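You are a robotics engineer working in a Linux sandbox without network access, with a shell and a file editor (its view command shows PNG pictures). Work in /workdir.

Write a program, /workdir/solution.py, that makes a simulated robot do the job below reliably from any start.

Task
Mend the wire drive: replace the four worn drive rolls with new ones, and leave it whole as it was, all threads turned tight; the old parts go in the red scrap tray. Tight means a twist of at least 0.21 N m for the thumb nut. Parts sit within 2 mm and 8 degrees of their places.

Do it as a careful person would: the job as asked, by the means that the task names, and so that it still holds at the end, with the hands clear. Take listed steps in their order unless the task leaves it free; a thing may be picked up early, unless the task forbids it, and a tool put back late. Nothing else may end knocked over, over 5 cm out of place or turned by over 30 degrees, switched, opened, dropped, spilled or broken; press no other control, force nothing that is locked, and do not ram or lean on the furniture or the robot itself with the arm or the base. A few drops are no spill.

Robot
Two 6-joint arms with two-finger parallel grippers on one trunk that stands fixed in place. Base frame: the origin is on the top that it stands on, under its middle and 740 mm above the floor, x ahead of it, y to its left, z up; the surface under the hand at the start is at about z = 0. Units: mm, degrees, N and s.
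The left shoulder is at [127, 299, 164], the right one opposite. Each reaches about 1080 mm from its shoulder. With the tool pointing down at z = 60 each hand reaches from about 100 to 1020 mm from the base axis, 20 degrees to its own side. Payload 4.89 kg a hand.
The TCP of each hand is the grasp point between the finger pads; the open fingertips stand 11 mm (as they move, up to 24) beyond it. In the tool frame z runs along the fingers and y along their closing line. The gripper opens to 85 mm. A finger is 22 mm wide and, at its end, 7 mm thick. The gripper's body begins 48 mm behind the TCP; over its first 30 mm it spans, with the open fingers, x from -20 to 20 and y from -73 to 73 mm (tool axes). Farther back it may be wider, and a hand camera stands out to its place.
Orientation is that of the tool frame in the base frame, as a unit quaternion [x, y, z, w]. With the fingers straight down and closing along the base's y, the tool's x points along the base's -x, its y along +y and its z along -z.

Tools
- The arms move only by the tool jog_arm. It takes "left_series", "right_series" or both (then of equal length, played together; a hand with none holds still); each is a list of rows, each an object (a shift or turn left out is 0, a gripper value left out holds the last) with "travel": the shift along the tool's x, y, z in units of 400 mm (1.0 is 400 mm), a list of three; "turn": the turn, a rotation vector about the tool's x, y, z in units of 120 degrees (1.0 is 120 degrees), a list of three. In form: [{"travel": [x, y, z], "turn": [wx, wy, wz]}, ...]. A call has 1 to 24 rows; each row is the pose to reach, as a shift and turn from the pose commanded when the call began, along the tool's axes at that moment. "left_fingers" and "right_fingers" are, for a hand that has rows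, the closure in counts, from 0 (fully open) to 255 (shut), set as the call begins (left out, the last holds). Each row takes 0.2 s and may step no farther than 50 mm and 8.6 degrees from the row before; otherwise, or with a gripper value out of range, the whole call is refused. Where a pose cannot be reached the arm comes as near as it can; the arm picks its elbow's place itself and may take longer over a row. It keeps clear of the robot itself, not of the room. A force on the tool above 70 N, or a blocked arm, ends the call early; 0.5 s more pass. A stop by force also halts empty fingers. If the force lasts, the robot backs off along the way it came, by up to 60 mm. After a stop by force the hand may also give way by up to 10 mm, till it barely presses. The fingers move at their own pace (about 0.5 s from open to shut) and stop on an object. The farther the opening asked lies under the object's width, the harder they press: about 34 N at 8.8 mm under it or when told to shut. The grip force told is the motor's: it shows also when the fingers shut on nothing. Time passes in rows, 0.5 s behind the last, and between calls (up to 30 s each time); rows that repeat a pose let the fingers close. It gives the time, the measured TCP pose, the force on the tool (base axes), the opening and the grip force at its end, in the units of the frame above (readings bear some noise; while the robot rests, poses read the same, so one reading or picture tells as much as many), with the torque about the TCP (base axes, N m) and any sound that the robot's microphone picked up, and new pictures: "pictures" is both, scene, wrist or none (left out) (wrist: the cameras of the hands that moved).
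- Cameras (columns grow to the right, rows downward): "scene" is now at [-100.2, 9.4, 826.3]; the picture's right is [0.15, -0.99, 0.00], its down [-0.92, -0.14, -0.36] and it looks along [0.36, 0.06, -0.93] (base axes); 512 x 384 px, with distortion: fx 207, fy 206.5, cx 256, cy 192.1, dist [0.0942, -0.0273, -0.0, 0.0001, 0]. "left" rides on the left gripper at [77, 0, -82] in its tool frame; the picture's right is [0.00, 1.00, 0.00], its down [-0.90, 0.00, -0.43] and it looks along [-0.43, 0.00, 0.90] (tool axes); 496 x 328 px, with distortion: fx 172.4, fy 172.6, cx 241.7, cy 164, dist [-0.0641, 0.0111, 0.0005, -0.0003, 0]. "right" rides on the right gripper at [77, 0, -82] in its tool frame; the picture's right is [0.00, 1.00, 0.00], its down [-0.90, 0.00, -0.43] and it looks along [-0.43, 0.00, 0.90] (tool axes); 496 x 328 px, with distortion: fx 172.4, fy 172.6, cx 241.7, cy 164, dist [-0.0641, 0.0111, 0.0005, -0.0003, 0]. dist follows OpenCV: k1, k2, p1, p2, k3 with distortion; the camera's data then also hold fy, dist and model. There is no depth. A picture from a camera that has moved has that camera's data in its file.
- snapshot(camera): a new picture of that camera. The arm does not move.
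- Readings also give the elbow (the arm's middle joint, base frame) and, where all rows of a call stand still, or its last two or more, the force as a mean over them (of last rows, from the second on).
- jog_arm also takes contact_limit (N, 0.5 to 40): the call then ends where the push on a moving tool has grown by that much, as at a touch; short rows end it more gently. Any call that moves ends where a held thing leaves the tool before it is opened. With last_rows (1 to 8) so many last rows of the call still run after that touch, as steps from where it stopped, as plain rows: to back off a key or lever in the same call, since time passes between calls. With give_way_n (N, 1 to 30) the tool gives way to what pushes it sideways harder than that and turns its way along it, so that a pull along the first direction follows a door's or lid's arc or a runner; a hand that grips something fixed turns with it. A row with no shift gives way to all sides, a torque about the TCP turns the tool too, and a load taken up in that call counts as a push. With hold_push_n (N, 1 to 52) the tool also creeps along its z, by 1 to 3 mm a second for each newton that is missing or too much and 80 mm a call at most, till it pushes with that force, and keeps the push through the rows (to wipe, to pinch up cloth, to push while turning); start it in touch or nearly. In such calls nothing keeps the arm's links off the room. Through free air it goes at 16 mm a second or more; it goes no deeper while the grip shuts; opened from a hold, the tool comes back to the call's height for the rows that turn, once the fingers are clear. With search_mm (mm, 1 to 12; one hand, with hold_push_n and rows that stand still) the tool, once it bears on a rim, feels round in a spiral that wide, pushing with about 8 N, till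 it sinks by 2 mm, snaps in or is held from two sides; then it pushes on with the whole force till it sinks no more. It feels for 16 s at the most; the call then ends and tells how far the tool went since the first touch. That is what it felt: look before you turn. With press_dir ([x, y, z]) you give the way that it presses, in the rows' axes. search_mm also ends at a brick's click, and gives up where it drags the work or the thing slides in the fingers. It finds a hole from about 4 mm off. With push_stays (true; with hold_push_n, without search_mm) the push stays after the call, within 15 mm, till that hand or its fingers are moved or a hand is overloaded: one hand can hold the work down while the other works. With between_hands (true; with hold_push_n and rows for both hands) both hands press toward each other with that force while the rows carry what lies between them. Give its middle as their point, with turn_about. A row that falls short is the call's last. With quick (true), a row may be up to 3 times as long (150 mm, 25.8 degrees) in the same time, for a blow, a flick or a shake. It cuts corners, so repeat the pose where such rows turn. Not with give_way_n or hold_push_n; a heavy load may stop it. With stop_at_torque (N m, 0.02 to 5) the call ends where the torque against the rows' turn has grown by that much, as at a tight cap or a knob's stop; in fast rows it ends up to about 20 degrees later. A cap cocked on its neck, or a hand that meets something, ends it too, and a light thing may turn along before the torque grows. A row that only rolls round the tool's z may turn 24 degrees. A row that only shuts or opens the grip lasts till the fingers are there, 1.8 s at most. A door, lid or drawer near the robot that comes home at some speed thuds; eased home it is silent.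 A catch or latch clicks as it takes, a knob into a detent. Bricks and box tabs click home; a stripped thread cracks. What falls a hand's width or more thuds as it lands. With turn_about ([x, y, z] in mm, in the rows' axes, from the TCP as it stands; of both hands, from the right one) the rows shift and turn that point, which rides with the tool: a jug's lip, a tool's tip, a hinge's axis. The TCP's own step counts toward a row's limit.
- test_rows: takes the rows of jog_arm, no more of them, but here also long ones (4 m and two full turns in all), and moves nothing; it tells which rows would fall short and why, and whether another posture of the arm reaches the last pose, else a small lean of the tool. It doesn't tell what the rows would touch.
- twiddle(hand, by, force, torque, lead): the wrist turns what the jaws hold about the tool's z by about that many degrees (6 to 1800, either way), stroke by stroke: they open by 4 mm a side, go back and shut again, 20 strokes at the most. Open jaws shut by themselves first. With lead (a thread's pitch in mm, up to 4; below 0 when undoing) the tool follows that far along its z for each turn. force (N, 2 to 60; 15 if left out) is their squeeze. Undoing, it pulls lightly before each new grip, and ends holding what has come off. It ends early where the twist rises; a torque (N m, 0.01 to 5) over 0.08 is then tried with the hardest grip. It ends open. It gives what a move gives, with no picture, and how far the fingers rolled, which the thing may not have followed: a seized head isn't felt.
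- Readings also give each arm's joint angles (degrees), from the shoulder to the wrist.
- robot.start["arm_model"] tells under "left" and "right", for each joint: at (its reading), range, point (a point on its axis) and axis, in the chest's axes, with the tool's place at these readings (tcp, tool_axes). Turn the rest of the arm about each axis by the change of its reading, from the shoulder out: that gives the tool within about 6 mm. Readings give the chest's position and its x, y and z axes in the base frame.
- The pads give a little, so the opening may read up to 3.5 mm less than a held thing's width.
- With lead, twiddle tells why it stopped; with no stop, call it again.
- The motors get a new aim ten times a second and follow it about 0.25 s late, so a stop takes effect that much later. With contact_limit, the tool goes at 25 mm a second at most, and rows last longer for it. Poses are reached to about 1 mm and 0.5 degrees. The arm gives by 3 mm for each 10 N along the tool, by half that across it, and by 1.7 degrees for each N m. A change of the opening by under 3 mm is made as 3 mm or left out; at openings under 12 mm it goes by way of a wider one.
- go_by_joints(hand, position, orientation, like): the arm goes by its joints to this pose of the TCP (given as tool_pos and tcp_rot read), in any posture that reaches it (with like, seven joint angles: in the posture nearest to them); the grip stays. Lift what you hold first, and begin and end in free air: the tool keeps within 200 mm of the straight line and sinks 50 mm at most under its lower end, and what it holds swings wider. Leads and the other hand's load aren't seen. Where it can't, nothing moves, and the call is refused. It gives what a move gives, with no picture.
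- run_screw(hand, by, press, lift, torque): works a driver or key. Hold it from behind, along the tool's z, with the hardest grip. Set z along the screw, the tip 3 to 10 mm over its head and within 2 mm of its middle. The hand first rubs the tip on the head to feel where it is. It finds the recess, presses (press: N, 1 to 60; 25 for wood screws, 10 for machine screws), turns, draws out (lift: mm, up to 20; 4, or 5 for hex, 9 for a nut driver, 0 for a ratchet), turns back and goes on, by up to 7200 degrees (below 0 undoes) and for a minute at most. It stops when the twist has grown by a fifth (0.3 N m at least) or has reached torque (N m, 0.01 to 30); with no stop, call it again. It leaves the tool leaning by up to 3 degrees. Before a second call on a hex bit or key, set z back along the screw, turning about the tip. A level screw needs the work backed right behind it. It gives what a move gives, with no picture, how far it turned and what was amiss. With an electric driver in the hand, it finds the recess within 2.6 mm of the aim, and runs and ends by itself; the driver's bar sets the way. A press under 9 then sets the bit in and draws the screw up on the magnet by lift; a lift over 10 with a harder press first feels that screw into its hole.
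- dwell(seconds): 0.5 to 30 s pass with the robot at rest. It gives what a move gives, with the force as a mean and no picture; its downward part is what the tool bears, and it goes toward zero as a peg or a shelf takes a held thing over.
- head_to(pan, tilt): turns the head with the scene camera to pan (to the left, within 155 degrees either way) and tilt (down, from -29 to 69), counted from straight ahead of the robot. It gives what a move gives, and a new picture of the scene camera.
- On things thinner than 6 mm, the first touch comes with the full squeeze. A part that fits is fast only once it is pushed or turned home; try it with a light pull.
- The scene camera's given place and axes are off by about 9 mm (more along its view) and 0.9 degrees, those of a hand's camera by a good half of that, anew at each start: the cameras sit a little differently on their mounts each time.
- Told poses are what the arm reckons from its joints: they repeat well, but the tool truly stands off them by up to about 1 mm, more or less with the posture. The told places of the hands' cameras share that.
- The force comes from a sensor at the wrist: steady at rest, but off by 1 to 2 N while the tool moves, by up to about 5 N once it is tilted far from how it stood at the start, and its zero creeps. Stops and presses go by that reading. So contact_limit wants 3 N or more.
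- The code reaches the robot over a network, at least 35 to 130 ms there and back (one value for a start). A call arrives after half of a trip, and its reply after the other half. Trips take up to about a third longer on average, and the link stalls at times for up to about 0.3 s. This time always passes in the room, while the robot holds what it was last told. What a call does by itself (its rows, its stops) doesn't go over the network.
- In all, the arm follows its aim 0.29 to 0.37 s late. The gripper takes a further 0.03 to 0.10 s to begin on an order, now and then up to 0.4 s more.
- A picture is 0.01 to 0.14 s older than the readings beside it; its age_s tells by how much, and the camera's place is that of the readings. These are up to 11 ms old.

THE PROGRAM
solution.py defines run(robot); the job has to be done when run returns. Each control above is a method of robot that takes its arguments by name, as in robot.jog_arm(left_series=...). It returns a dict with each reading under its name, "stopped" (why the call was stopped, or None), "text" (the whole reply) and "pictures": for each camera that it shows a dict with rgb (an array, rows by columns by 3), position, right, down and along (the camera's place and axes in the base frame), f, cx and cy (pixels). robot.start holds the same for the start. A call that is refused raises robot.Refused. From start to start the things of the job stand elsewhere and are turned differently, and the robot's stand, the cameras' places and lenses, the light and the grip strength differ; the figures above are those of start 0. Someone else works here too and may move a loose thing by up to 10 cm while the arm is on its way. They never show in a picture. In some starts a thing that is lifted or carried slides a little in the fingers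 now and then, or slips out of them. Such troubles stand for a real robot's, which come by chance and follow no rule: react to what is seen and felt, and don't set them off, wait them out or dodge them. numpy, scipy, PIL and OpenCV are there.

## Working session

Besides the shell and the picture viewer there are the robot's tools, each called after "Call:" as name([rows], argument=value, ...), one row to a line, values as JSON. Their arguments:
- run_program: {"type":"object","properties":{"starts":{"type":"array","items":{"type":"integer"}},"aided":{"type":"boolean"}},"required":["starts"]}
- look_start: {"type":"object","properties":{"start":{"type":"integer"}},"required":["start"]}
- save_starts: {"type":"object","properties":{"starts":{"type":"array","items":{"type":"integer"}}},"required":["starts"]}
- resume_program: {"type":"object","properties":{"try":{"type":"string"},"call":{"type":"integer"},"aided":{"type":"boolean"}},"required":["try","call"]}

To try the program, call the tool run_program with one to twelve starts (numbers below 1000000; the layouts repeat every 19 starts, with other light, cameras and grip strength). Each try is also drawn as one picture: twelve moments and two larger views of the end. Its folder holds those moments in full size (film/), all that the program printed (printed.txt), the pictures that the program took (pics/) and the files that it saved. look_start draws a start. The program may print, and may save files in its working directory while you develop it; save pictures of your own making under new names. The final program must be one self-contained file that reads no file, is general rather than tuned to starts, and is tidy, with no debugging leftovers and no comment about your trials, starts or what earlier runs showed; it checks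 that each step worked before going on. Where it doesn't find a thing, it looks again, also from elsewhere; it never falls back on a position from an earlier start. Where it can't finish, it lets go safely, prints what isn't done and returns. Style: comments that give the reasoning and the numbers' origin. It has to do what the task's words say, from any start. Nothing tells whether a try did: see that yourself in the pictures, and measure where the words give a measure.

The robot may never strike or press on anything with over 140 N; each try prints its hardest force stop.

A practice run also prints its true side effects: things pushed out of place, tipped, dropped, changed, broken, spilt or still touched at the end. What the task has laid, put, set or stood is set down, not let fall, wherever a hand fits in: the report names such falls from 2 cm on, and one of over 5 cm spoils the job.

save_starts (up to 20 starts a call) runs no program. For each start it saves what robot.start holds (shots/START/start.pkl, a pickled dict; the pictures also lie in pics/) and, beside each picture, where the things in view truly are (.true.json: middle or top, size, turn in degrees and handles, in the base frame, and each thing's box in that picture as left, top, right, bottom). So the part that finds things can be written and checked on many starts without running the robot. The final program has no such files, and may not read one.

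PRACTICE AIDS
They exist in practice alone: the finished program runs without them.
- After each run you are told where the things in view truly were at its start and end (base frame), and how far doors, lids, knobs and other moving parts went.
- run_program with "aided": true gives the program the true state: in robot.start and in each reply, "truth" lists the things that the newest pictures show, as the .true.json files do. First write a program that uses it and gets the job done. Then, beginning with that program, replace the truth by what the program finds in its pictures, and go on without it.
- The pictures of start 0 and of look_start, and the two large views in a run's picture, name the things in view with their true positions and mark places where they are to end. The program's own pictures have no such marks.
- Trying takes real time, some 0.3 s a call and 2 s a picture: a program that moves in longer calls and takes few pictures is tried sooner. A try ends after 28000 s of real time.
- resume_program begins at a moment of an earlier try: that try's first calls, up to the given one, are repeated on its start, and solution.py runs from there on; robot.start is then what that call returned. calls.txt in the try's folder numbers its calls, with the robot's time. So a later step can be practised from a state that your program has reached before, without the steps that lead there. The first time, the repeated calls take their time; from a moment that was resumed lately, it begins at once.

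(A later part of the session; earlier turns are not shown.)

```bash
cd /workdir && cat src/c_hand.py src/d_room.py src/dd_stray.py
```

```text
class Hand:
    """One arm. It keeps the pose last aimed at, and the commanded pose (origin) that rows count from."""

    def __init__(self, robot, side):
        self.robot, self.side = robot, side
        self.sign = 1 if side == "left" else -1
        self.base = np.array(robot.start["arm_model"][side]["point"][0][:2])
        self.mount = np.zeros(6)
        self.drive = self.held = None
        self.read(robot.start)
        self.sync()

    def read(self, reply):
        self.reply = reply
        self.pos = np.array(reply[self.side + "_tool_pos"])
        self.axes = Rotation.from_quat(reply[self.side + "_tcp_rot"]).as_matrix()
        self.width = reply[self.side + "_grip_width"]
        self.twist = reply[self.side + "_ft_torque"][2]
        joints = reply[self.side + "_joint angles"]
        # The wrist turns almost a full circle, so the joints decide on which lap the yaw is.
        lap = self.sign * (joints[6] - joints[0])
        self.yaw = lap + wrap(bearing(self.axes[:, 1]) - 90 - lap)
        self.tilt = np.degrees(np.arctan2(-self.axes[2, 0], -self.axes[2, 2]))

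    def sync(self):
        self.aim = Pose(self.pos, self.yaw, self.tilt if abs(self.tilt) > 1.5 else 0.)
        self.origin, self.origin_axes, self.readings = self.pos, self.axes, 1

    def rows(self, poses):
        back, turn, rows = self.origin_axes.T, np.zeros(3), []
        for pos, yaw, tilt in poses:
            # Past half a turn, the rotation vector has to go on the same way round.
            short = Rotation.from_matrix(back @ tool_axes(yaw, tilt)).as_rotvec(degrees=True)
            long = short * (1 - 360 / max(np.linalg.norm(short), 1))
            turn = long if np.linalg.norm(long - turn) + 90 < np.linalg.norm(short - turn) else short
            rows.append({"travel": (back @ (pos - self.origin) / 400).tolist(), "turn": (turn / 120).tolist()})
        return rows

    def play(self, poses, width=None, **options):
        """Run through poses. True if the stop asked for in the options ended it."""
        for first in range(0, len(poses), 24):
            some = poses[first:first + 24]
            options[self.side + "_series"] = self.rows(some)
            if width is not None:
                options[self.side + "_fingers"] = int(round(255 - 3 * width))
            self.read(self.robot.jog_arm(**options))
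            why = self.reply["stopped"]
            if why or "out of reach" in self.reply["text"]:
                self.sync()
                if why and "asked" in why:
                    return True
                dbg("STOP", self.pos, self.reply["text"][-900:].replace("\n", " | "))  #D
                raise Trouble(f"the {self.side} arm {why or 'fell short'}")
            self.aim = some[-1]
            self.origin, self.origin_axes = self.aim.pos, tool_axes(*self.aim[1:])
            if self.has_lost_hold():
                raise Trouble(f"the {self.held.kind.name} has left the fingers")
        return False

    def has_lost_hold(self):
        """Empty fingers close by the 10 mm that they are set under the part's width."""
        return self.held and self.width < self.held.kind.width - 6

    def trim(self):
        """After a stop the commanded pose is known only as well as one reading. Each free move adds another."""
        self.readings += 1
        off = Rotation.from_matrix(self.axes @ self.origin_axes.T).as_rotvec(degrees=True)
        self.origin = self.origin + (self.pos - self.origin) / self.readings
        self.origin_axes = turned(off / self.readings) @ self.origin_axes

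    def move(self, goal, step=45., **options):
        return self.play(line(self.aim, goal, step) + [goal], **options)

    def fingers(self, width):
        self.play([self.aim], width)

    def reaches(self, way):
        """Whether the robot itself finds that it can go by a way; every sixth row is enough to tell it which."""
        poses = [pose for a, b in zip([self.aim] + way, way) for pose in line(a, b)[::-6][::-1]][-24:]
        return "fall short" not in self.robot.test_rows(**{self.side + "_series": self.rows(poses)})["text"]

    def twiddle(self, **options):
        self.read(self.robot.twiddle(hand=self.side, **options))
        self.sync()
        dbg("  twiddle", self.pos, self.width, self.reply["stopped"], self.reply["text"][-150:].replace("\n", " | "))  #D
        return self.reply["stopped"] or ""

    def view(self):
        reply = self.robot.snapshot(camera=self.side)
        log(self, reply)  #D
        return View(reply["pictures"][self.side], self.mount, self)

    def posture(self, pose):
        """Heading of the arm's plane, and the leans of upper arm and forearm from upright."""
        wrist = backed(pose, WRIST_DROP).pos
        away, hand = wrist[:2] - self.base, pose.pos - wrist
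        ahead = np.sqrt(max(away @ away - WRIST_ASIDE ** 2, 0.))
        heading = bearing(away) + self.sign * bearing([ahead, WRIST_ASIDE])
        wrist = [wrist[2] - SHOULDER_Z, ahead] - WRIST_AHEAD * unit(bearing([hand @ level(heading), -hand[2]]))
        span = np.linalg.norm(wrist)
        cosine = (UPPER_ARM ** 2 + span ** 2 - FOREARM ** 2) / (2 * UPPER_ARM * span)
        upper = bearing(wrist) - np.degrees(np.arccos(np.clip(cosine, -1, 1)))
        return np.array([heading, upper, bearing(wrist - UPPER_ARM * unit(upper)) % 360])

    def joints(self, posture):
        """Where elbow, wrist and TCP are in a posture."""
        heading, upper, fore = posture
        elbow = UPPER_ARM * unit(upper)
        wrist = elbow + FOREARM * unit(fore)
        points = np.array([[*(self.base + ahead * unit(heading)), SHOULDER_Z + up]
                           for up, ahead in (elbow, wrist, wrist + [-WRIST_DROP, WRIST_AHEAD])])
        points[2, :2] += WRIST_ASIDE * unit(heading - 90 * self.sign)
        return points

    def lapped(self, pose):
        """The same pose with its yaw on the lap that the wrist can take."""
        heading = self.posture(pose)[0]
        return pose._replace(yaw=heading + wrap(pose.yaw - heading))

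    def in_range(self, pose, wrist=160.):
        """Neither folded onto its own base, nor stretched straight, nor near the end of the wrist's turn."""
        heading, upper, fore = posture = self.posture(pose)
        hanging = self.joints(posture)[2]
        folded = apart(hanging, self.base) < np.interp(hanging[2], [20, 70], [262, 222]) or apart(pose.pos, self.base) < 175
        return not folded and fore - upper > 28 and abs(pose.yaw - heading) < wrist

    def body(self, pose, width, held):
        """Balls (x, y, z, radius) that cover the fingers, hand, camera, arm and what is held."""
        half, tip = width / 2, finger_reach(width)
        finger = [(7.5, half + 3.5, tip - 3, 4), (7, half + 4, tip - 13, 5), (5, half + 7, tip - 27, 7),
                  (6, half + 9, tip - 40, 10), (8, half + 20, tip - 53, 12), (6, 38 + half / 2, -70, 14),
                  (6, 38 + half / 2, -90, 14), (0, 20, -66, 20)]
        balls = [(sx * x, sy * y, z, r) for x, y, z, r in finger for sx in (-1, 0, 1) for sy in (-1, 1)]
        balls += [(0, 0, -z, 39) for z in (110, 140, 170, 205, 242, 270)]
        balls += [(CAMERA_ASIDE, 0, -100, 22), (50, 0, -112, 12), (-42, -12, -102, 20), (-42, 12, -102, 20)]
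        if held:
            kind = held.kind
            rim = np.linspace(*PLATE_CORNERS[[[0, 1], [3, 2]]], 12).reshape(-1, 2) if kind is PLATE else polygon(12, kind.width / 2)
            balls += [(*(held.offset + [x, y, -kind.height] @ tool_axes(0, held.tilt)), 0) for x, y in rim]
        balls = np.array(balls, float)
        balls[:, :3] = pose.pos + balls[:, :3] @ tool_axes(*pose[1:]).T
        posture = self.posture(pose)
        elbow, wrist, _ = self.joints(posture)
        aside = WRIST_ASIDE * level(posture[0] - 90 * self.sign)
        links = [(elbow, wrist, 45, 10), (wrist, wrist + aside, 58, 4), (elbow, elbow + aside, 62, 3),
                 (wrist + aside, backed(pose, WRIST_DROP).pos, 42, 4)]
        return np.vstack([balls] + [np.linspace([*a, r], [*b, r], count) for a, b, r, count in links])

    def swing(self, posture, yaw):
        """Go to a posture evenly in the joints, so that the elbow never leans out farther than at either end."""
        start = self.posture(self.aim)
        # Five degrees a row keep the hand under the 50 mm that a row may step.
        count = int(max(np.linalg.norm(posture - start) / 5., abs(yaw - self.aim.yaw) / 7)) + 1
        stops = [self.aim] + [Pose(self.joints(start + (posture - start) * t)[2], self.aim.yaw + (yaw - self.aim.yaw) * t, 0.)
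                              for t in np.linspace(0, 1, count + 1)[1:]]
        self.play([pose for a, b in zip(stops, stops[1:]) for pose in line(a, b, 49.)])

    def ready(self):
        self.swing(np.array([-30. * self.sign, -8., 80.]), 0.)

    def park(self):
        """Stand upright over the base, then turn the shoulder to the back, clear of the other arm and the wall."""
        for heading in (self.posture(self.aim)[0], -90. * self.sign):
            self.swing(np.array([heading, -4., 16.]), heading)

    def unpark(self):
        self.swing(np.array([-30. * self.sign, -4., 16.]), -30. * self.sign)
        self.ready()


def line(start, goal, step=45.):
    """Poses from start to goal within the 50 mm and 8.6 degrees that a row may step."""
    turn = np.hypot(goal.yaw - start.yaw, goal.tilt - start.tilt)
    count = int(max(np.linalg.norm(goal.pos - start.pos) / step, turn / 7)) + 1
    return [Pose(*(a + (b - a) * t for a, b in zip(start, goal))) for t in np.linspace(0, 1, count + 1)[1:]]


Box = namedtuple("Box", "centre axes half rounding")
# The bench within the arms' reach, as a grid of points.
CELL = 5.
BENCH = np.stack(np.meshgrid(np.arange(20, 750, CELL), np.arange(-500, 750, CELL), [0.], indexing="ij"), -1)[:, :, 0]


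def block(xs, ys, zs, origin=(0, 0), angle=0., rounding=0.):
    """A box by its spans in a frame that is shifted and turned. With just a top for zs, it stands on the bench."""
    low, high = np.array([xs, ys, (-20, zs) if np.isscalar(zs) else zs], float).T
    axes = turned([0, 0, angle])
    return Box(axes @ (low + high) / 2 + [*origin[:2], 0], axes, (high - low) / 2, rounding)


def blocks_of(part):
    x, y = part.kind.length / 2, part.kind.width / 2
    if part.kind is TRAY:
        walls = [((-x, 6 - x), (-y, y)), ((x - 6, x), (-y, y)), ((-x, x), (-y, 6 - y)), ((-x, x), (y - 6, y))]
        return [block(xs, ys, part.top[2], part.top, part.angle) for xs, ys in walls]
    zs = part.top[2] - part.kind.height - 4, part.top[2]
    return [block((-x, x), (-y, y), zs, part.top, part.angle, 0 if part.kind is PLATE else x)]


def gaps(points, boxes):
    """How far each point is from the nearest box; below zero inside one."""
    centre, axes, half, rounding = (np.array(column)[:, None] for column in zip(*boxes))
    out = abs((points - centre) @ axes[:, 0]) - half
    flat = out[..., :2] + rounding[..., None]
    side = np.linalg.norm(np.maximum(flat, 0), axis=-1) + np.minimum(flat.max(-1), 0) - rounding
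    far = np.hypot(np.maximum(side, 0), np.maximum(out[..., 2], 0)) + np.minimum(np.maximum(side, out[..., 2]), 0)
    return far.min(0)


def hidden(eye, points, boxes):
    """Which points are behind or inside a box, by more than the 4 mm that the boxes may be too large."""
    centre, axes, half, _ = (np.array(column)[:, None] for column in zip(*boxes))
    start, ray = (eye - centre) @ axes[:, 0], (points - eye) @ axes[:, 0] + 1e-9
    reach = np.maximum(half - 4, 0) / abs(ray)
    enter, leave = (-start / ray - reach).max(-1), (-start / ray + reach).min(-1)
    return (np.maximum(enter, 0) < np.minimum(leave, 1)).any(0)


def gap(balls, boxes):
    return (gaps(balls[:, :3], boxes) - balls[:, 3]).min()


def spine(kind, angle):
    """Offsets from a part's middle at which discs of its width about cover it."""
    return np.outer(np.unique(np.linspace(-.5, .5, 7) * (kind.length - kind.width)), level(angle))


def placed(part, local):
    """A point given along and across a part, and up from the bench."""
    return turned([0, 0, part.angle]) @ local + [*part.top[:2], 0]


def within(part, point, margin=0.):
    along, across, _ = abs((point - part.top) @ turned([0, 0, part.angle]))
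    return along < part.kind.length / 2 + margin and across < part.kind.width / 2 + margin


class Room:
    """Fixed things as boxes, the kind of part on each of the drive's seats, and the loose parts as last seen."""

    def __init__(self, hands):
        self.parts = []
        # For each point of the bench: how far round it all has been seen to be wood.
        self.bare = np.zeros(BENCH.shape[:2])
        self.drive = None
        self.fitted = {PLATE_SEAT: PLATE, **dict.fromkeys(NUT_SEATS, NUT), **dict.fromkeys(ROLL_SEATS, WORN)}
        # The scene camera's post, with its foot and beam; each arm's base with its upper arm parked behind it.
        self.fixed = {"post": [block((-50, 50), (-50, 50), 60, rounding=50), block((-60, 75), (-22, 22), 106),
                               block((-120, 40), (-20, 20), 900)]}
        for hand in hands:
            self.fixed[hand] = [block((-76, 76), (-76, 76), 30, hand.base, rounding=76),
                                block((-200, 68), (-68, 68), 900, hand.base, rounding=68)]

    def place_drive(self, drive):
        self.drive = drive
        self.fixed["drive"] = [block(*spans, drive.top, drive.angle) for spans in DRIVE_BOXES]

    def place_furniture(self, scene, drive):
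        """The walls stand where the wood ends. They and the leaflet get 12 mm for the scene camera's error."""
        wood, points = scene.plan(scene.mask("wood"), np.array([*drive.top[:2], 0]), 900, 5.)
        wood = points[ndimage.binary_opening(wood > .5, iterations=4) & (points[..., 0] > 0)]
        far, left = wood[abs(wood[:, 1] - drive.top[1]) < 500, 0].max(), wood[wood[:, 0] < 450, 1].max()
        dbg("walls", far - drive.top[0], left - drive.top[1])  #D
        self.fixed["walls"] = [block((far - 12, 3000), (-3000, 3000), 2000), block((-3000, 3000), (left - 12, 3000), 2000)]
        leaflet = find_leaflet(scene, drive)
        if leaflet is not None:
            # A slab with the sheet as its face, thick enough to take in the strut behind it.
            axes = turned([0, 0, leaflet[2]]) @ turned([0, LEAFLET_LEAN, 0])
            half = np.array([90, LEAFLET_LENGTH / 2, LEAFLET_SLOPE / 2])
            self.fixed["leaflet"] = [Box(axes @ (half * [1, 0, 1]) + [*leaflet[:2], 0], axes, half + 12, 0)]

    def seated(self):
        return [Part(kind, placed(self.drive, seat), self.drive.angle) for seat, kind in self.fitted.items()]

    def standing(self, hand=None):
        """The boxes of all that isn't loose, but for one hand's own arm."""
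        fixed = [boxes for owner, boxes in self.fixed.items() if owner is not hand]
        return sum(fixed + [blocks_of(part) for part in self.seated()], [])

    def boxes(self, hand=None, without=None):
        """All that a hand has to keep clear of."""
        return sum((blocks_of(part) for part in self.parts if part is not without), self.standing(hand))

    def all(self, kind):
        return [part for part in self.parts if part.kind is kind]

    def forget(self, part):
        self.parts = [other for other in self.parts if other is not part]

    def add(self, part):
        """There is one plate and one tray, and no two round parts share a place."""
        single = part.kind in (PLATE, TRAY)
        self.parts = [part] + [other for other in self.parts if not (
            other.kind is part.kind if single else other.kind not in (PLATE, TRAY) and apart(other.top, part.top) < 24)]

    def in_tray(self, point):
        return any(within(tray, point) for tray in self.all(TRAY))

    def open_space(self, points):
        """How far places on the bench are from anything that is known, or that wasn't seen to be wood."""
        wood = ndimage.map_coordinates(self.bare, (points - BENCH[0, 0])[:, :2].T / CELL, order=1)
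        return np.minimum(wood, gaps(points * [1, 1, 0], self.boxes()))

    def bare_spots(self, kind, angle, margin, lane):
        """Where a part can lie at an angle, with a margin to other things and a lane round the drive."""
        spots = BENCH[::3, ::3].reshape(-1, 3)
        for shift in spine(kind, angle):
            spare = np.minimum(self.open_space(spots + shift) - margin, gaps(spots + shift, self.fixed["drive"]) - lane)
            spots = spots[spare > kind.width / 2]
        return [spot for spot in spots if not self.in_tray(spot)]

    def note(self, view, centre, half, held):
        """Take in what a view shows. A part is given up only where bare wood or bare tray shows in its place."""
        wood, red = view.wood, view.red
        steep = np.linalg.norm(BENCH - view.eye, axis=-1) < 1.7 * view.eye[2]
        bare = (self.bare > 0) | (view.sample(wood, BENCH) > .5) & steep
        self.bare = CELL * ndimage.distance_transform_edt(np.pad(bare, 1))[1:-1, 1:-1]
        self.parts = [part for part in self.parts
                      if view.mean(wood if part.kind is TRAY else wood | red, circle(part.top, 11)) < .85]
        found = [find_rectangle(view, kind, [*centre[:2], kind.height], half + 60) for kind in (TRAY, PLATE)]
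        for part in filter(None, found + find_parts(view, centre, half)):
            # What shows through the drive or the leaflet sits on the one or is printed on the other.
            behind = hidden(view.eye, part.top[None], self.standing())[0]
            if behind or (held and held.kind is part.kind and view.holds(part.top, held)):
                continue
            if part.kind is not TRAY:
                floor = TRAY_FLOOR if self.in_tray(part.top) else 0.
                top = view.at_height(part.top, part.top[2] + floor)
                part = part._replace(top=np.array([*top[:2], floor + part.kind.height]))
            self.add(part)


def outline_of(kind):
    """Points round a part, and their outward normals."""
    normals = polygon(20, 1.)
    if kind is not PLATE:
        return normals * kind.width / 2, normals
    sides = np.roll(PLATE_CORNERS, -1, 0) - PLATE_CORNERS
    which = np.repeat(range(4), [3, 7, 3, 7])
    shares = np.concatenate([(np.arange(count) + .5) / count for count in (3, 7, 3, 7)])
    return PLATE_CORNERS[which] + shares[:, None] * sides[which], normals[5 * which]


def clear_of(points, places):
    return np.all([np.linalg.norm(points - place, axis=1) > 25 for place in places], 0)


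class Matcher:
    """Finds a part however it lies, in views from several sides: by its colour inside its outline and edges on it."""

    def __init__(self, views, kind, room):
        self.views, self.kind, self.room, self.standing = views, kind, room, room.standing()
        self.likeness = [view.likeness(kind) for view in views]
        self.edges = [view.edges() for view in views]
        for part, (view, likeness) in product(room.parts + room.seated(), zip(views, self.likeness)):
            if part.kind is kind:
                cv2.fillConvexPoly(likeness, np.int32(view.pixels(circle(middle(part), kind.width / 2)).round()), 0)

    def over_views(self, values, points):
        """The mean over the views that see each point; one more, blank view favours what many of them see."""
        values = np.where([hidden(view.eye, points + 6 * UP, self.standing) for view in self.views], np.nan, values)
        return np.nansum(values, 0) / (np.isfinite(values).sum(0) + 1)

    def scores(self, centres, axes):
        kind = self.kind
        flat, outward = outline_of(kind)
        across, normal = axes[:, :, :2].transpose(0, 2, 1), axes[:, None, :, 2] * kind.rim / 2
        rim, out, tangent = centres[:, None] + flat @ across, outward @ across, outward[:, ::-1] * [-1, 1] @ across
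        values = []
        for view, likeness, edges in zip(self.views, self.likeness, self.edges):
            eye = (view.eye - centres)[:, None] @ axes
            face = np.sign(eye[..., 2:]) * normal
            lift = -np.sign(((eye[..., :2] - flat) * outward).sum(-1, keepdims=True)) * face
            run = (view.pixels(rim + tangent) - view.pixels(rim)) @ [1, 1j]
            lines = [rim + lift] + [rim + face - 11 * out] * (kind in (NEW, WORN))
            edge = ndimage.map_coordinates(edges, np.moveaxis(view.pixels(np.array(lines)), -1, 0)[::-1], order=1)
            edge = np.average((edge * np.exp(-2j * np.angle(run))).real, 0, [2, 1][:len(lines)])
            inside = view.sample(likeness, rim - 3 * out + lift / 2)
            # The root makes support all round worth more than a strong edge on one side.
            support = np.average(np.sqrt(np.nan_to_num(inside) * np.maximum(edge + .05, 0)), 1, abs(run) + 1e-9)
            values.append(np.where(np.isnan(inside).mean(1) < .6, support, np.nan))
        return self.over_views(values, centres) * self.odds(centres, axes[:, 2, 2], rim[:, ::5])

    def odds(self, centres, upright, rims):
        """A part neither floats nor sinks into anything. Mostly it lies flat, and where the bench was bare, nothing
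        else can be mistaken for it."""
        room, rims = self.room, rims.reshape(-1, 3)
        sunk = np.minimum(gaps(rims, self.standing), rims[:, 2] - 4).reshape(len(centres), -1).min(1) < -6
        afloat = np.minimum(gaps(centres, room.boxes()), centres[:, 2]) > self.kind.length / 2 + 4
        on_wood = (room.open_space(centres) > 0) & (centres[:, 2] < 24)
        return ~(sunk | afloat) * np.where(upright > .9999, 1.06, 1) * np.where(on_wood, 1.5, 1)

    def best(self, near, half, tried=()):
        """The best match round a place, and its score. Poses are drawn where all views show the part's colour,
        half of them flat; the best are kept and shaken, less and less."""
        kind, random = self.kind, np.random.default_rng(0)
        points = random.uniform([*(near[:2] - half), 3], [*(near[:2] + half), 118], (600 * half, 3))
        votes = np.array([view.sample(like, points) for view, like in zip(self.views, self.likeness)])
        likely = np.nansum(votes, 0) > 1
        points = points[likely][self.over_views(votes[:, likely], points[likely]) > .4]
        if not len(points):
            return 0., None
        chances = (self.odds(points, 0, points) * clear_of(points, tried)) ** 5 + 1e-9
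        found = []
        for leaning in (0, 1):
            centres = random.choice(points, 4000, p=chances / chances.sum()) + random.normal(0, [7, 7, 3], (4000, 3))
            turns = Rotation.from_euler("xz", random.uniform(0, [90 * leaning, 360], (4000, 2)), degrees=True)
            for step in np.geomspace(kind.length / 12, .3, 11):
                scores = self.scores(centres, turns.as_matrix()) * clear_of(centres, tried)
                kept = np.argsort(-scores)[:int(min(50 * step, 150))]
                shift, twist = random.normal(0, step, (2, 900, 3)) * (np.arange(900) >= len(kept))[:, None]
                twist *= [2 * leaning / kind.width, 2 * leaning / kind.length, 2 / kind.length]
                drawn = np.resize(kept, 900)
                centres, turns = centres[drawn] + shift, turns[drawn] * Rotation.from_rotvec(twist)
            along, _, normal = turns[0].as_matrix().T
            normal = self.top_side(centres[0], normal)
            angle = bearing(along if kind is PLATE else normal)
            found.append((scores.max(), Part(kind, centres[0] + normal * kind.rim / 2, angle, normal)))
        return max(found, key=lambda match: match[0])

    def top_side(self, centre, normal):
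        """A new roll has its red ring on top, and a nut its brass neck below. Other parts have two like faces."""
        kind = self.kind
        if kind in (WORN, PLATE):
            return normal * np.sign(normal[2])
        across, evidence = np.linalg.svd([normal])[2][1:], 0.
        for view in self.views:
            facing = (view.eye - centre) @ normal / np.linalg.norm(view.eye - centre)
            radius, out, mark = (14.7, 6, view.tint() > .1) if kind is NEW else (7, 10, view.tint() > -.15)
            ring = centre + np.sign(facing) * out * normal + polygon(16, radius) @ across
            seen = view.sample(mark, ring[~hidden(view.eye, ring, self.standing)])
            evidence += facing * np.nansum(seen - (.4 if kind is NEW else .8))
        return normal if evidence >= 0 else -normal
```

```bash
cd /workdir && cat src/e_move.py src/f_grip.py
```

```text
def at(pose, point, z):
    return pose._replace(pos=np.array([*point[:2], z]))


def along_way(start, way, step):
    return (pose for a, b in zip([start] + way, way) for pose in line(a, b, step))


class Mover:
    """Moves the working hand about the bench, and looks with its camera."""

    def __init__(self, robot):
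        self.robot = robot
        self.hands = [Hand(robot, "left"), Hand(robot, "right")]
        self.hand = None
        self.room = Room(self.hands)

    def switch(self, hand):
        if hand is not self.hand:
            if self.hand:
                self.withdraw()
                self.hand.park()
            self.hand = hand
            hand.unpark()

    def withdraw(self):
        self.go(Pose(placed(self.room.drive, [0, 0, 300]), 0., 0.))
        self.hand.ready()

    def clearance(self, hand, poses, width, held=None, without=None):
        if not all(hand.in_range(pose) for pose in poses):
            return -np.inf
        return gap(np.vstack([hand.body(pose, width, held) for pose in poses]), self.room.boxes(hand, without))

    def ways(self, start, goal):
        """Straight, or up, over and down at one of three heights, with a detour at most."""
        detours = [self.room.drive.top, (start.pos[0], goal.pos[1]), (goal.pos[0], start.pos[1])]
        halfway = Pose(None, (start.yaw + goal.yaw) / 2, 0.)
        heights = sorted({max(start.pos[2], goal.pos[2], z) for z in (0, 165, 330)})
        return [[goal]] + [[at(start, start.pos, z), *via, at(goal, goal.pos, z), goal]
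                           for z in heights for via in [[]] + [[at(halfway, point, z)] for point in detours]]

    def carrying_ways(self, start, goal):
        """A part that falls on an edge bounces away, while one that falls a little way onto the bench stays there.
        So it is best carried out of the drive by the nearest side, and then low round it."""
        kind, drive = self.hand.held.kind, self.room.drive
        low, high = sorted((start, goal), key=lambda pose: pose.pos[2])
        end, front, back = 148 + kind.length / 2, 72 + kind.width / 2, -126 - kind.width / 2
        along, across, _ = (high.pos - drive.top) @ turned([0, 0, drive.angle])
        corners = [placed(drive, [*xy, 0]) for xy in product((-end, end), (front, back))]
        ways = self.ways(start, goal)
        for out, side in product((0, 20, 45), range(3)):
            door = [(along, front + out), (-end - out, across), (end + out, across)][side]
            door = placed(drive, [*door, 0])
            for via in [[]] + [[corner] for corner in corners]:
                way = [high, at(high, door, high.pos[2])] + [at(high, xy, low.pos[2]) for xy in [door] + via] + [low]
                ways.append(way[1:] if high is start else way[-2::-1])

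        def risk(way):
            path = np.vstack([pose.pos + spine(kind, pose.yaw)[::3] for pose in along_way(start, way, 15.)])
            space = self.room.open_space(path) - kind.width / 2
            return path[:, 2] @ np.interp(space, [0, kind.width + 10], [5, 1])

        return sorted(ways, key=risk)

    def way_to(self, goal, width=None):
        """The best way that is clear, or None."""
        hand = self.hand
        start, goal = hand.aim, hand.lapped(goal)
        boxes, widest = self.room.boxes(hand), max(hand.width, width or 0)

        def room_at(pose):
            return gap(hand.body(pose, widest, hand.held), boxes) if hand.in_range(pose, 172) else -50.

        def is_clear(way, slack):
            # 10 mm to spare, but less next to an end that has less itself.
            return all(room_at(pose) + slack > min(10, *(room + .1 * apart(pose.pos, end.pos) for end, room in ends))
                       for pose in along_way(start, way, 10.)) and hand.reaches(way)

        ends = [(pose, room_at(pose)) for pose in (start, goal)]
        ways = self.carrying_ways(start, goal) if hand.held else self.ways(start, goal)
        return next((way for slack, way in product((1, 8), ways) if is_clear(way, slack)), None)

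    def go(self, goal, width=None):
        hand, way = self.hand, self.way_to(goal, width)
        dbg("  go", hand.side[0], [(*p.pos.round().astype(int).tolist(), round(p.yaw)) for p in way or [goal]], round(goal.tilt))  #D
        if not way:
            raise Trouble("there is no clear way")
        for pose in way:
            if pose is way[-1] or np.linalg.norm(pose.pos - hand.aim.pos) + abs(pose.yaw - hand.aim.yaw) > 1:
                hand.move(pose, width=width)
                hand.trim()

    def go_to_first(self, poses):
        """Go to the first of some poses that has room round it, with empty fingers opened out of the picture."""
        hand = self.hand
        for pose in poses:
            if self.clearance(hand, [pose], 85, hand.held) > 10 and hand.reaches([at(pose, pose.pos, 200), pose]):
                with suppress(Trouble):
                    self.go(pose, None if hand.held else 85)
                    return True
        return False

    def over(self, point, z, yaw):
        """The pose that puts the camera straight above a point."""
        return self.hand.lapped(Pose(np.array([*point[:2], z]) + CAMERA_ASIDE * level(yaw), yaw, 0.))

    def look(self, centre, half=200):
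        view = self.hand.view()
        self.room.note(view, centre, half, self.hand.held)
        dbg("  parts", [(p.kind.name[0], *p.top[:2].round().astype(int).tolist(), round(p.angle)) for p in self.room.parts])  #D
        return view

    def look_from_all_sides(self, point, distance, z):
        views = []
        for side in np.array([-135, -45, 45, 135]) * (1 if self.hand.aim.yaw < 0 else -1):
            tries = product((z, z + 40, z + 90), (distance, distance / 2), (side, side - 30, side + 30))
            if self.go_to_first(self.over(point - back * level(yaw), height, yaw) for height, back, yaw in tries):
                views.append(self.hand.view())
        return views

    def survey(self, enough, least=1):
        """Look over the bench from one high place after another, till enough is found."""
        for spot in (-200, 0), (0, 110), (250, 50), (150, -170), (-120, -150), (-200, 130), (400, -50), (250, 160):
            spot = placed(self.room.drive, [*spot, 0])
            if self.go_to_first(self.over(spot, 320, yaw) for yaw in (0, 90, -90, 180)):
                self.look(spot, 380)
                least -= 1
                if least <= 0 and enough():
                    return True
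        return False

    def get_bearings(self):
        for hand in self.hands:
            hand.park()
        for pan in (0, 30, -30):
            scene = View(self.robot.head_to(pan=pan, tilt=66)["pictures"]["scene"])
            seen = find_rectangle(scene, PLATE, [350, 0, PLATE_TOP], 500)
            if seen:
                break
        else:
            raise Trouble("the wire drive isn't to be seen")
        LOG.append(dict(side="scene", pic=scene.picture, tag="scene"))  #D
        room = self.room
        room.place_drive(seen)
        for hand in self.hands:
            self.switch(hand)
            if not any(self.calibrate_hand(z) for z in (160, 180, 200)):
                raise Trouble(f"the {hand.side} camera could not be calibrated")
        # The scene camera is off by more than the hands' are now: turn it till it shows the plate where they do.
        rays = [(part.top - scene.eye) @ scene.axes for part in (seen, room.drive)]
        scene.remount(np.append(np.zeros(3), np.degrees(np.cross(*rays) / (rays[0] @ rays[1]))))
        room.place_furniture(scene, room.drive)
        self.survey(lambda: len(room.all(NEW)) >= 4 and room.all(TRAY), least=4)

    def calibrate_hand(self, z):
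        """Views from two heights and with the wrist turned all ways tell the camera's errors from the plate's place."""
        hand, drive = self.hand, self.room.drive
        self.go(self.over(drive.top, 300, drive.angle - 90))
        views = [hand.view()]
        drive = find_rectangle(views[0], PLATE, drive.top, 250) or drive
        for along, turn in hand.sign * np.array([(-72, 90), (-72, 0), (72, 0), (72, -90), (0, -180)]):
            self.go(self.over(placed(drive, [along, 0, 0]), z, drive.angle - 90 + turn))
            views.append(hand.view())
        found = calibrate(views, drive)
        if found:
            hand.mount, hand.drive = found
            self.room.place_drive(hand.drive)
        return bool(found)


# The look before a grip is taken from this far above it: the fingers are then higher than anything loose.
HOVER = 50.
# A part is carried with its underside this high: just clear of the tray's rim.
CARRY = 41.
# A part is lowered till it bears, by this much more at most than it should need.
OVERRUN = 12.


def grip_pose(part, yaw, tilt=0.):
    """The part's side is to meet the pads 5 mm from their tips. A leaning pad dips one corner, so the part goes
    towards that corner, and the pad is raised by as much as it still dips."""
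    cos, sin = unit(tilt)
    aside = 6 * sin / cos
    dip = 5 * cos + (FINGER_HALF - abs(aside)) * abs(sin) - 5
    # Where the part slopes from one finger to the other, both have to get down to its lower side.
    slope = abs(part.normal @ level(yaw + 90)) * part.kind.width / 2
    spot = middle(part) + abs(part.normal[2]) * (part.kind.rim / 2 - 4 + dip - slope) * UP
    return Pose(spot - tool_axes(yaw, tilt) @ [aside, 0, GRIP_HEIGHT + 4], yaw, tilt)


class Handler(Mover):
    """Grips loose parts and sets them down."""

    def __init__(self, robot):
        super().__init__(robot)
        self.failures = []
        self.astray = None
        self.plate_angle = None

    def lose(self, kind, point, why):
        self.astray = kind, point
        return Trouble(f"the {kind.name} {why}")

    @contextmanager
    def attempt(self, pose):
        """A pose at which trouble comes up is remembered, so that the next try goes another way."""
        self.failures.append((self.hand, pose))
        yield
        self.failures.pop()

    def bad_record(self, hand, pose):
        """A cost for each failure at the same place, the higher the more alike the poses are."""
        return sum(40 * (hand is other) + 40 * (pose.tilt == tilt) + 100 * (abs(wrap(pose.yaw - yaw, 180)) < 25)
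                   for other, (pos, yaw, tilt) in self.failures if np.linalg.norm(pose.pos - pos) < 30)

    def locate(self, kind, near):
        """The part of a kind that is nearest to a place. Worn rolls count only outside the tray."""
        def wanted():
            return [part for part in self.room.all(kind) if kind is not WORN or not self.room.in_tray(part.top)]

        if wanted() or self.survey(wanted):
            return min(wanted(), key=lambda part: apart(part.top, near))
        raise Trouble("the scrap tray isn't to be seen") if kind is TRAY else self.lose(kind, near, "isn't to be seen")

    def choose_grip(self, part, turn=None):
        """Switch to the best hand for a part and give its pose. Where there is room that is upright, and with the
        part's angle at turn from the yaw, so that it can be fitted without being gripped anew."""
        kind, options = part.kind, []
        twists = np.arange(0, 360, 180 if kind is PLATE else 15)
        for hand, tilt, twist in product(self.hands, (0, 15, -15, 30, -30, 45, -45), twists):
            yaw = part.angle - (turn or 0) + twist
            # Across a part that leans, the fingers have to close level.
            if kind is not PLATE and abs(part.normal @ level(yaw + 90)) > .2:
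                continue
            pose = hand.lapped(grip_pose(part, yaw, tilt))
            room = self.clearance(hand, [backed(pose, by) for by in (0, 20, HOVER)], kind.opening, without=part)
            if room > -4:
                indirect = turn is not None and (tilt or (kind.period and twist % kind.period))
                cost = (100 * bool(indirect) + abs(tilt) + 50 * (hand is not self.hand) + self.bad_record(hand, pose)
                        + 3 * max(15 - room, 0) + 50 * max(2 - room, 0) + abs(pose.yaw - self.hand.aim.yaw) / 10)
                options.append((cost, hand, pose))
        for cost, hand, pose in sorted(options, key=lambda option: option[0]):
            self.switch(hand)
            way = [raised(hand.aim, 100), raised(pose, 150), raised(pose, -3)]
            if hand.reaches(way) and self.way_to(backed(pose, HOVER), kind.opening):
                dbg("  grip", hand.side, round(cost), pose.pos, round(pose.yaw), pose.tilt, len(options))  #D
                return pose
            dbg("  unreachable", hand.side, round(cost), pose.pos, round(pose.yaw), pose.tilt)  #D
        raise Trouble(f"no hand can get at the {kind.name}")

    def pick(self, kind, near, turn=0.):
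        """Pick a loose part up. It may have been moved since it was seen, so the grip rests on a last close look."""
        for _ in range(8):
            part = self.locate(kind, near)
            rough = self.choose_grip(part, turn)
            hand, near = self.hand, part.top
            self.go(backed(rough, HOVER), kind.opening)
            part = self.confirm(part)
            if not part:
                continue
            pose = self.choose_grip(part, turn)
            if self.hand is hand and apart(pose.pos, rough.pos) < 10 and abs(pose.yaw - rough.yaw) < 12:
                self.go(backed(pose, HOVER - 20))
                self.grasp(part, pose)
                self.inspect_grip(bore=kind is NEW)
                hand.move(raised(pose, CARRY), 15)
                return
        raise Trouble(f"the {kind.name} could not be pinned down")

    def confirm(self, part):
        """Look at a part from where the hand is. Gives it as measured, or None if it isn't there."""
        view = self.look(part.top)
        there = [other for other in self.room.all(part.kind) if apart(other.top, part.top) < 24]
        if not there:
            return None
        self.room.forget(there[0])
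        exact = measure(view, there[0])
        if exact:
            self.room.add(exact)
        return exact

    def grasp(self, part, pose):
        hand, kind = self.hand, part.kind
        with self.attempt(pose):
            if hand.move(pose, 4, contact_limit=6) and hand.pos[2] > pose.pos[2] + 2.5:
                raise Trouble(f"the fingers met something on their way round the {kind.name}")
            # 10 mm under the part's width gives the full squeeze; the pads then give by up to 3.5 mm.
            hand.fingers(kind.width - 10)
            dbg("  grasp", kind.name, hand.pos - pose.pos, hand.width)  #D
            if abs(hand.width - kind.width) > 4.5:
                raise Trouble(f"the fingers did not close on the {kind.name}")
        self.hold(part)

    def hold(self, part):
        hand = self.hand
        offset = (part.top - hand.pos) @ hand.axes * [1, 0, 1]
        # The plate looks the same from both ends, so only its last known bearing tells which way round it is.
        turn = 180. * round((self.plate_angle - hand.yaw) / 180) if part.kind is PLATE else part.angle - hand.yaw
        hand.held = Held(part.kind, offset, turn, wrap(hand.aim.tilt - lean(part, hand.yaw)))
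        self.room.forget(part)

    def inspect_grip(self, bore=False):
        """Measure the part in the fingers, and give how far it is from where it was taken to be.
        A roll's bore shows its angle only over the bare bench."""
        hand, held = self.hand, self.hand.held
        normal = -tool_axes(hand.yaw, hand.tilt - held.tilt)[:, 2]
        guess = Part(held.kind, hand.pos + hand.axes @ held.offset, hand.yaw + held.turn, normal)
        part = measure(hand.view(), guess, hand.yaw, loose=True)
        if not part:
            return np.inf
        turn = part.angle - hand.yaw if bore else held.turn
        hand.held = Held(held.kind, (part.top - hand.pos) @ hand.axes, turn, hand.tilt - lean(part, hand.yaw))
        dbg("  held", hand.held.offset, round(wrap(turn, held.kind.period or 360), 2), round(hand.held.tilt, 2), "moved", hand.held.offset - held.offset)  #D
        return np.linalg.norm(hand.held.offset - held.offset)

    def pose_for(self, part, yaw):
        """The pose that brings the held part to a place."""
        held = self.hand.held
        tilt = wrap(held.tilt + lean(part, yaw))
        return self.hand.lapped(Pose(part.top - tool_axes(yaw, tilt) @ held.offset, yaw, tilt))

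    def end_hold(self):
        held, self.hand.held = self.hand.held, None
        if held.kind is PLATE:
            self.plate_angle = self.hand.yaw + held.turn
        return held.kind

    def release(self, rise=HOVER):
        hand = self.hand
        hand.fingers(self.end_hold().width + 8)
        hand.move(raised(hand.aim, rise), 15)

    def lower(self, part, yaw):
        """Lower the held part to a place, till it bears."""
        hand, pose = self.hand, self.pose_for(part, yaw)
        self.go(raised(pose, CARRY))
        with self.attempt(pose):
            if not hand.move(raised(pose, 8), 5, contact_limit=8):
                hand.move(raised(pose, -OVERRUN), 1.5, contact_limit=6)
            dbg("  set down", hand.pos - pose.pos, round(pose.tilt))  #D
            if hand.pos[2] > pose.pos[2] + 12:
                raise Trouble(f"something lies where the {part.kind.name} was to go")

    def set_down(self, part, yaw):
        self.lower(part, yaw)
        self.room.add(part._replace(angle=yaw + self.hand.held.turn))
        self.release()

    def next_lie(self, spot, yaw):
        """How the held part is to be laid on a spot (flat or on its rim), and the grip that follows. The hand can
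        lean by 45 degrees either way, and each new grip brings the part that much nearer to upright."""
        kind, tilt = self.hand.held.kind, self.hand.held.tilt
        quarters, sense = round(abs(tilt) / 92), np.sign(tilt)
        normal = -tool_axes(yaw, -90 * quarters * sense)[:, 2]
        z = (kind.height - kind.rim / 2, kind.width / 2, kind.rim / 2)[quarters]
        part = Part(kind, np.array([*spot[:2], z]) + normal * kind.rim / 2, yaw, normal)
        return part, grip_pose(part, yaw, sense * max(abs(tilt) - 90 * quarters - 45, -45) if quarters else 0.)

    def free_spot(self):
        """Bare bench near the hand and the drive, with room to grip this part and its neighbours from any side.
        If possible it leaves a lane round the drive, for the parts that are still to be carried."""
        hand, kind, drive = self.hand, self.hand.held.kind, self.room.drive
        for margin, lane, turn in (50, 90, 45), (35, 70, 30), (25, 25, 15):
            options = [hand.lapped(Pose(spot, angle + half, 0.)) for angle in drive.angle + np.arange(0, 180, turn)
                       for spot in self.room.bare_spots(kind, angle, margin, lane) for half in (0, 180)]
            options.sort(key=lambda o: apart(o.pos, drive.top) + apart(o.pos, hand.pos) + abs(o.yaw - hand.aim.yaw) / 5)
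            for spot, yaw, _ in options:
                part, regrip = self.next_lie(spot, yaw)
                poses = [self.pose_for(part, yaw), regrip]
                if self.bad_record(hand, poses[0]) > 40 or self.clearance(hand, poses, kind.opening) < margin / 3:
                    continue
                way = [raised(pose, z) for pose in poses for z in (130, -OVERRUN)]
                if hand.reaches(way) and self.way_to(raised(poses[0], CARRY)):
                    return spot, yaw
        raise Trouble(f"there is no free spot for the {kind.name}")

    def go_to_free_spot(self):
        """Things may have been moved meanwhile, so the spot is chosen again after a look from close by."""
        spot, yaw = self.free_spot()
        for _ in range(3):
            self.go(raised(self.pose_for(self.next_lie(spot, yaw)[0], yaw), CARRY))
            self.look(spot)
            planned = spot
            spot, yaw = self.free_spot()
            if apart(spot, planned) < 70:
                break
        return spot, yaw

    def put_aside(self):
        """Set the held part down upright on the bench, and see that it stays so. Gives where."""
        hand, kind = self.hand, self.hand.held.kind
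        spot, yaw = self.go_to_free_spot()
        part, regrip = self.next_lie(spot, yaw)
        self.astray = kind, spot
        if part.normal[2] < .5:
            self.lower(part, yaw)
            self.release(8)
            hand.move(raised(regrip, 10))
            self.grasp(part, regrip)
            hand.move(raised(regrip, CARRY), 15)
            return self.put_aside()
        self.set_down(part, yaw)
        self.go(raised(regrip, HOVER))
        if not self.confirm(part):
            raise Trouble(f"the {kind.name} doesn't lie as it was set down")
        self.astray = None
        return spot

    def search(self, kind, near):
        """Find a part that has gone astray, however it lies: look round where it was lost, then round the drive."""
        views, tried = [], []
        for spot in [near] + [placed(self.room.drive, [*xy, 0]) for xy in ((0, 130), (-230, 0), (230, 0), (0, -150))]:
            views += self.look_from_all_sides(spot, 110, 220)
            for place in suspects(views, kind, self.room, tried):
                tried.append(place)
                z = place[2] + (130 if kind is PLATE else 65)
                part = fit_stray(self.look_from_all_sides(place, 90, z), kind, place, self.room)
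                if part:
                    return part
        raise Trouble(f"the {kind.name} is lost")
```

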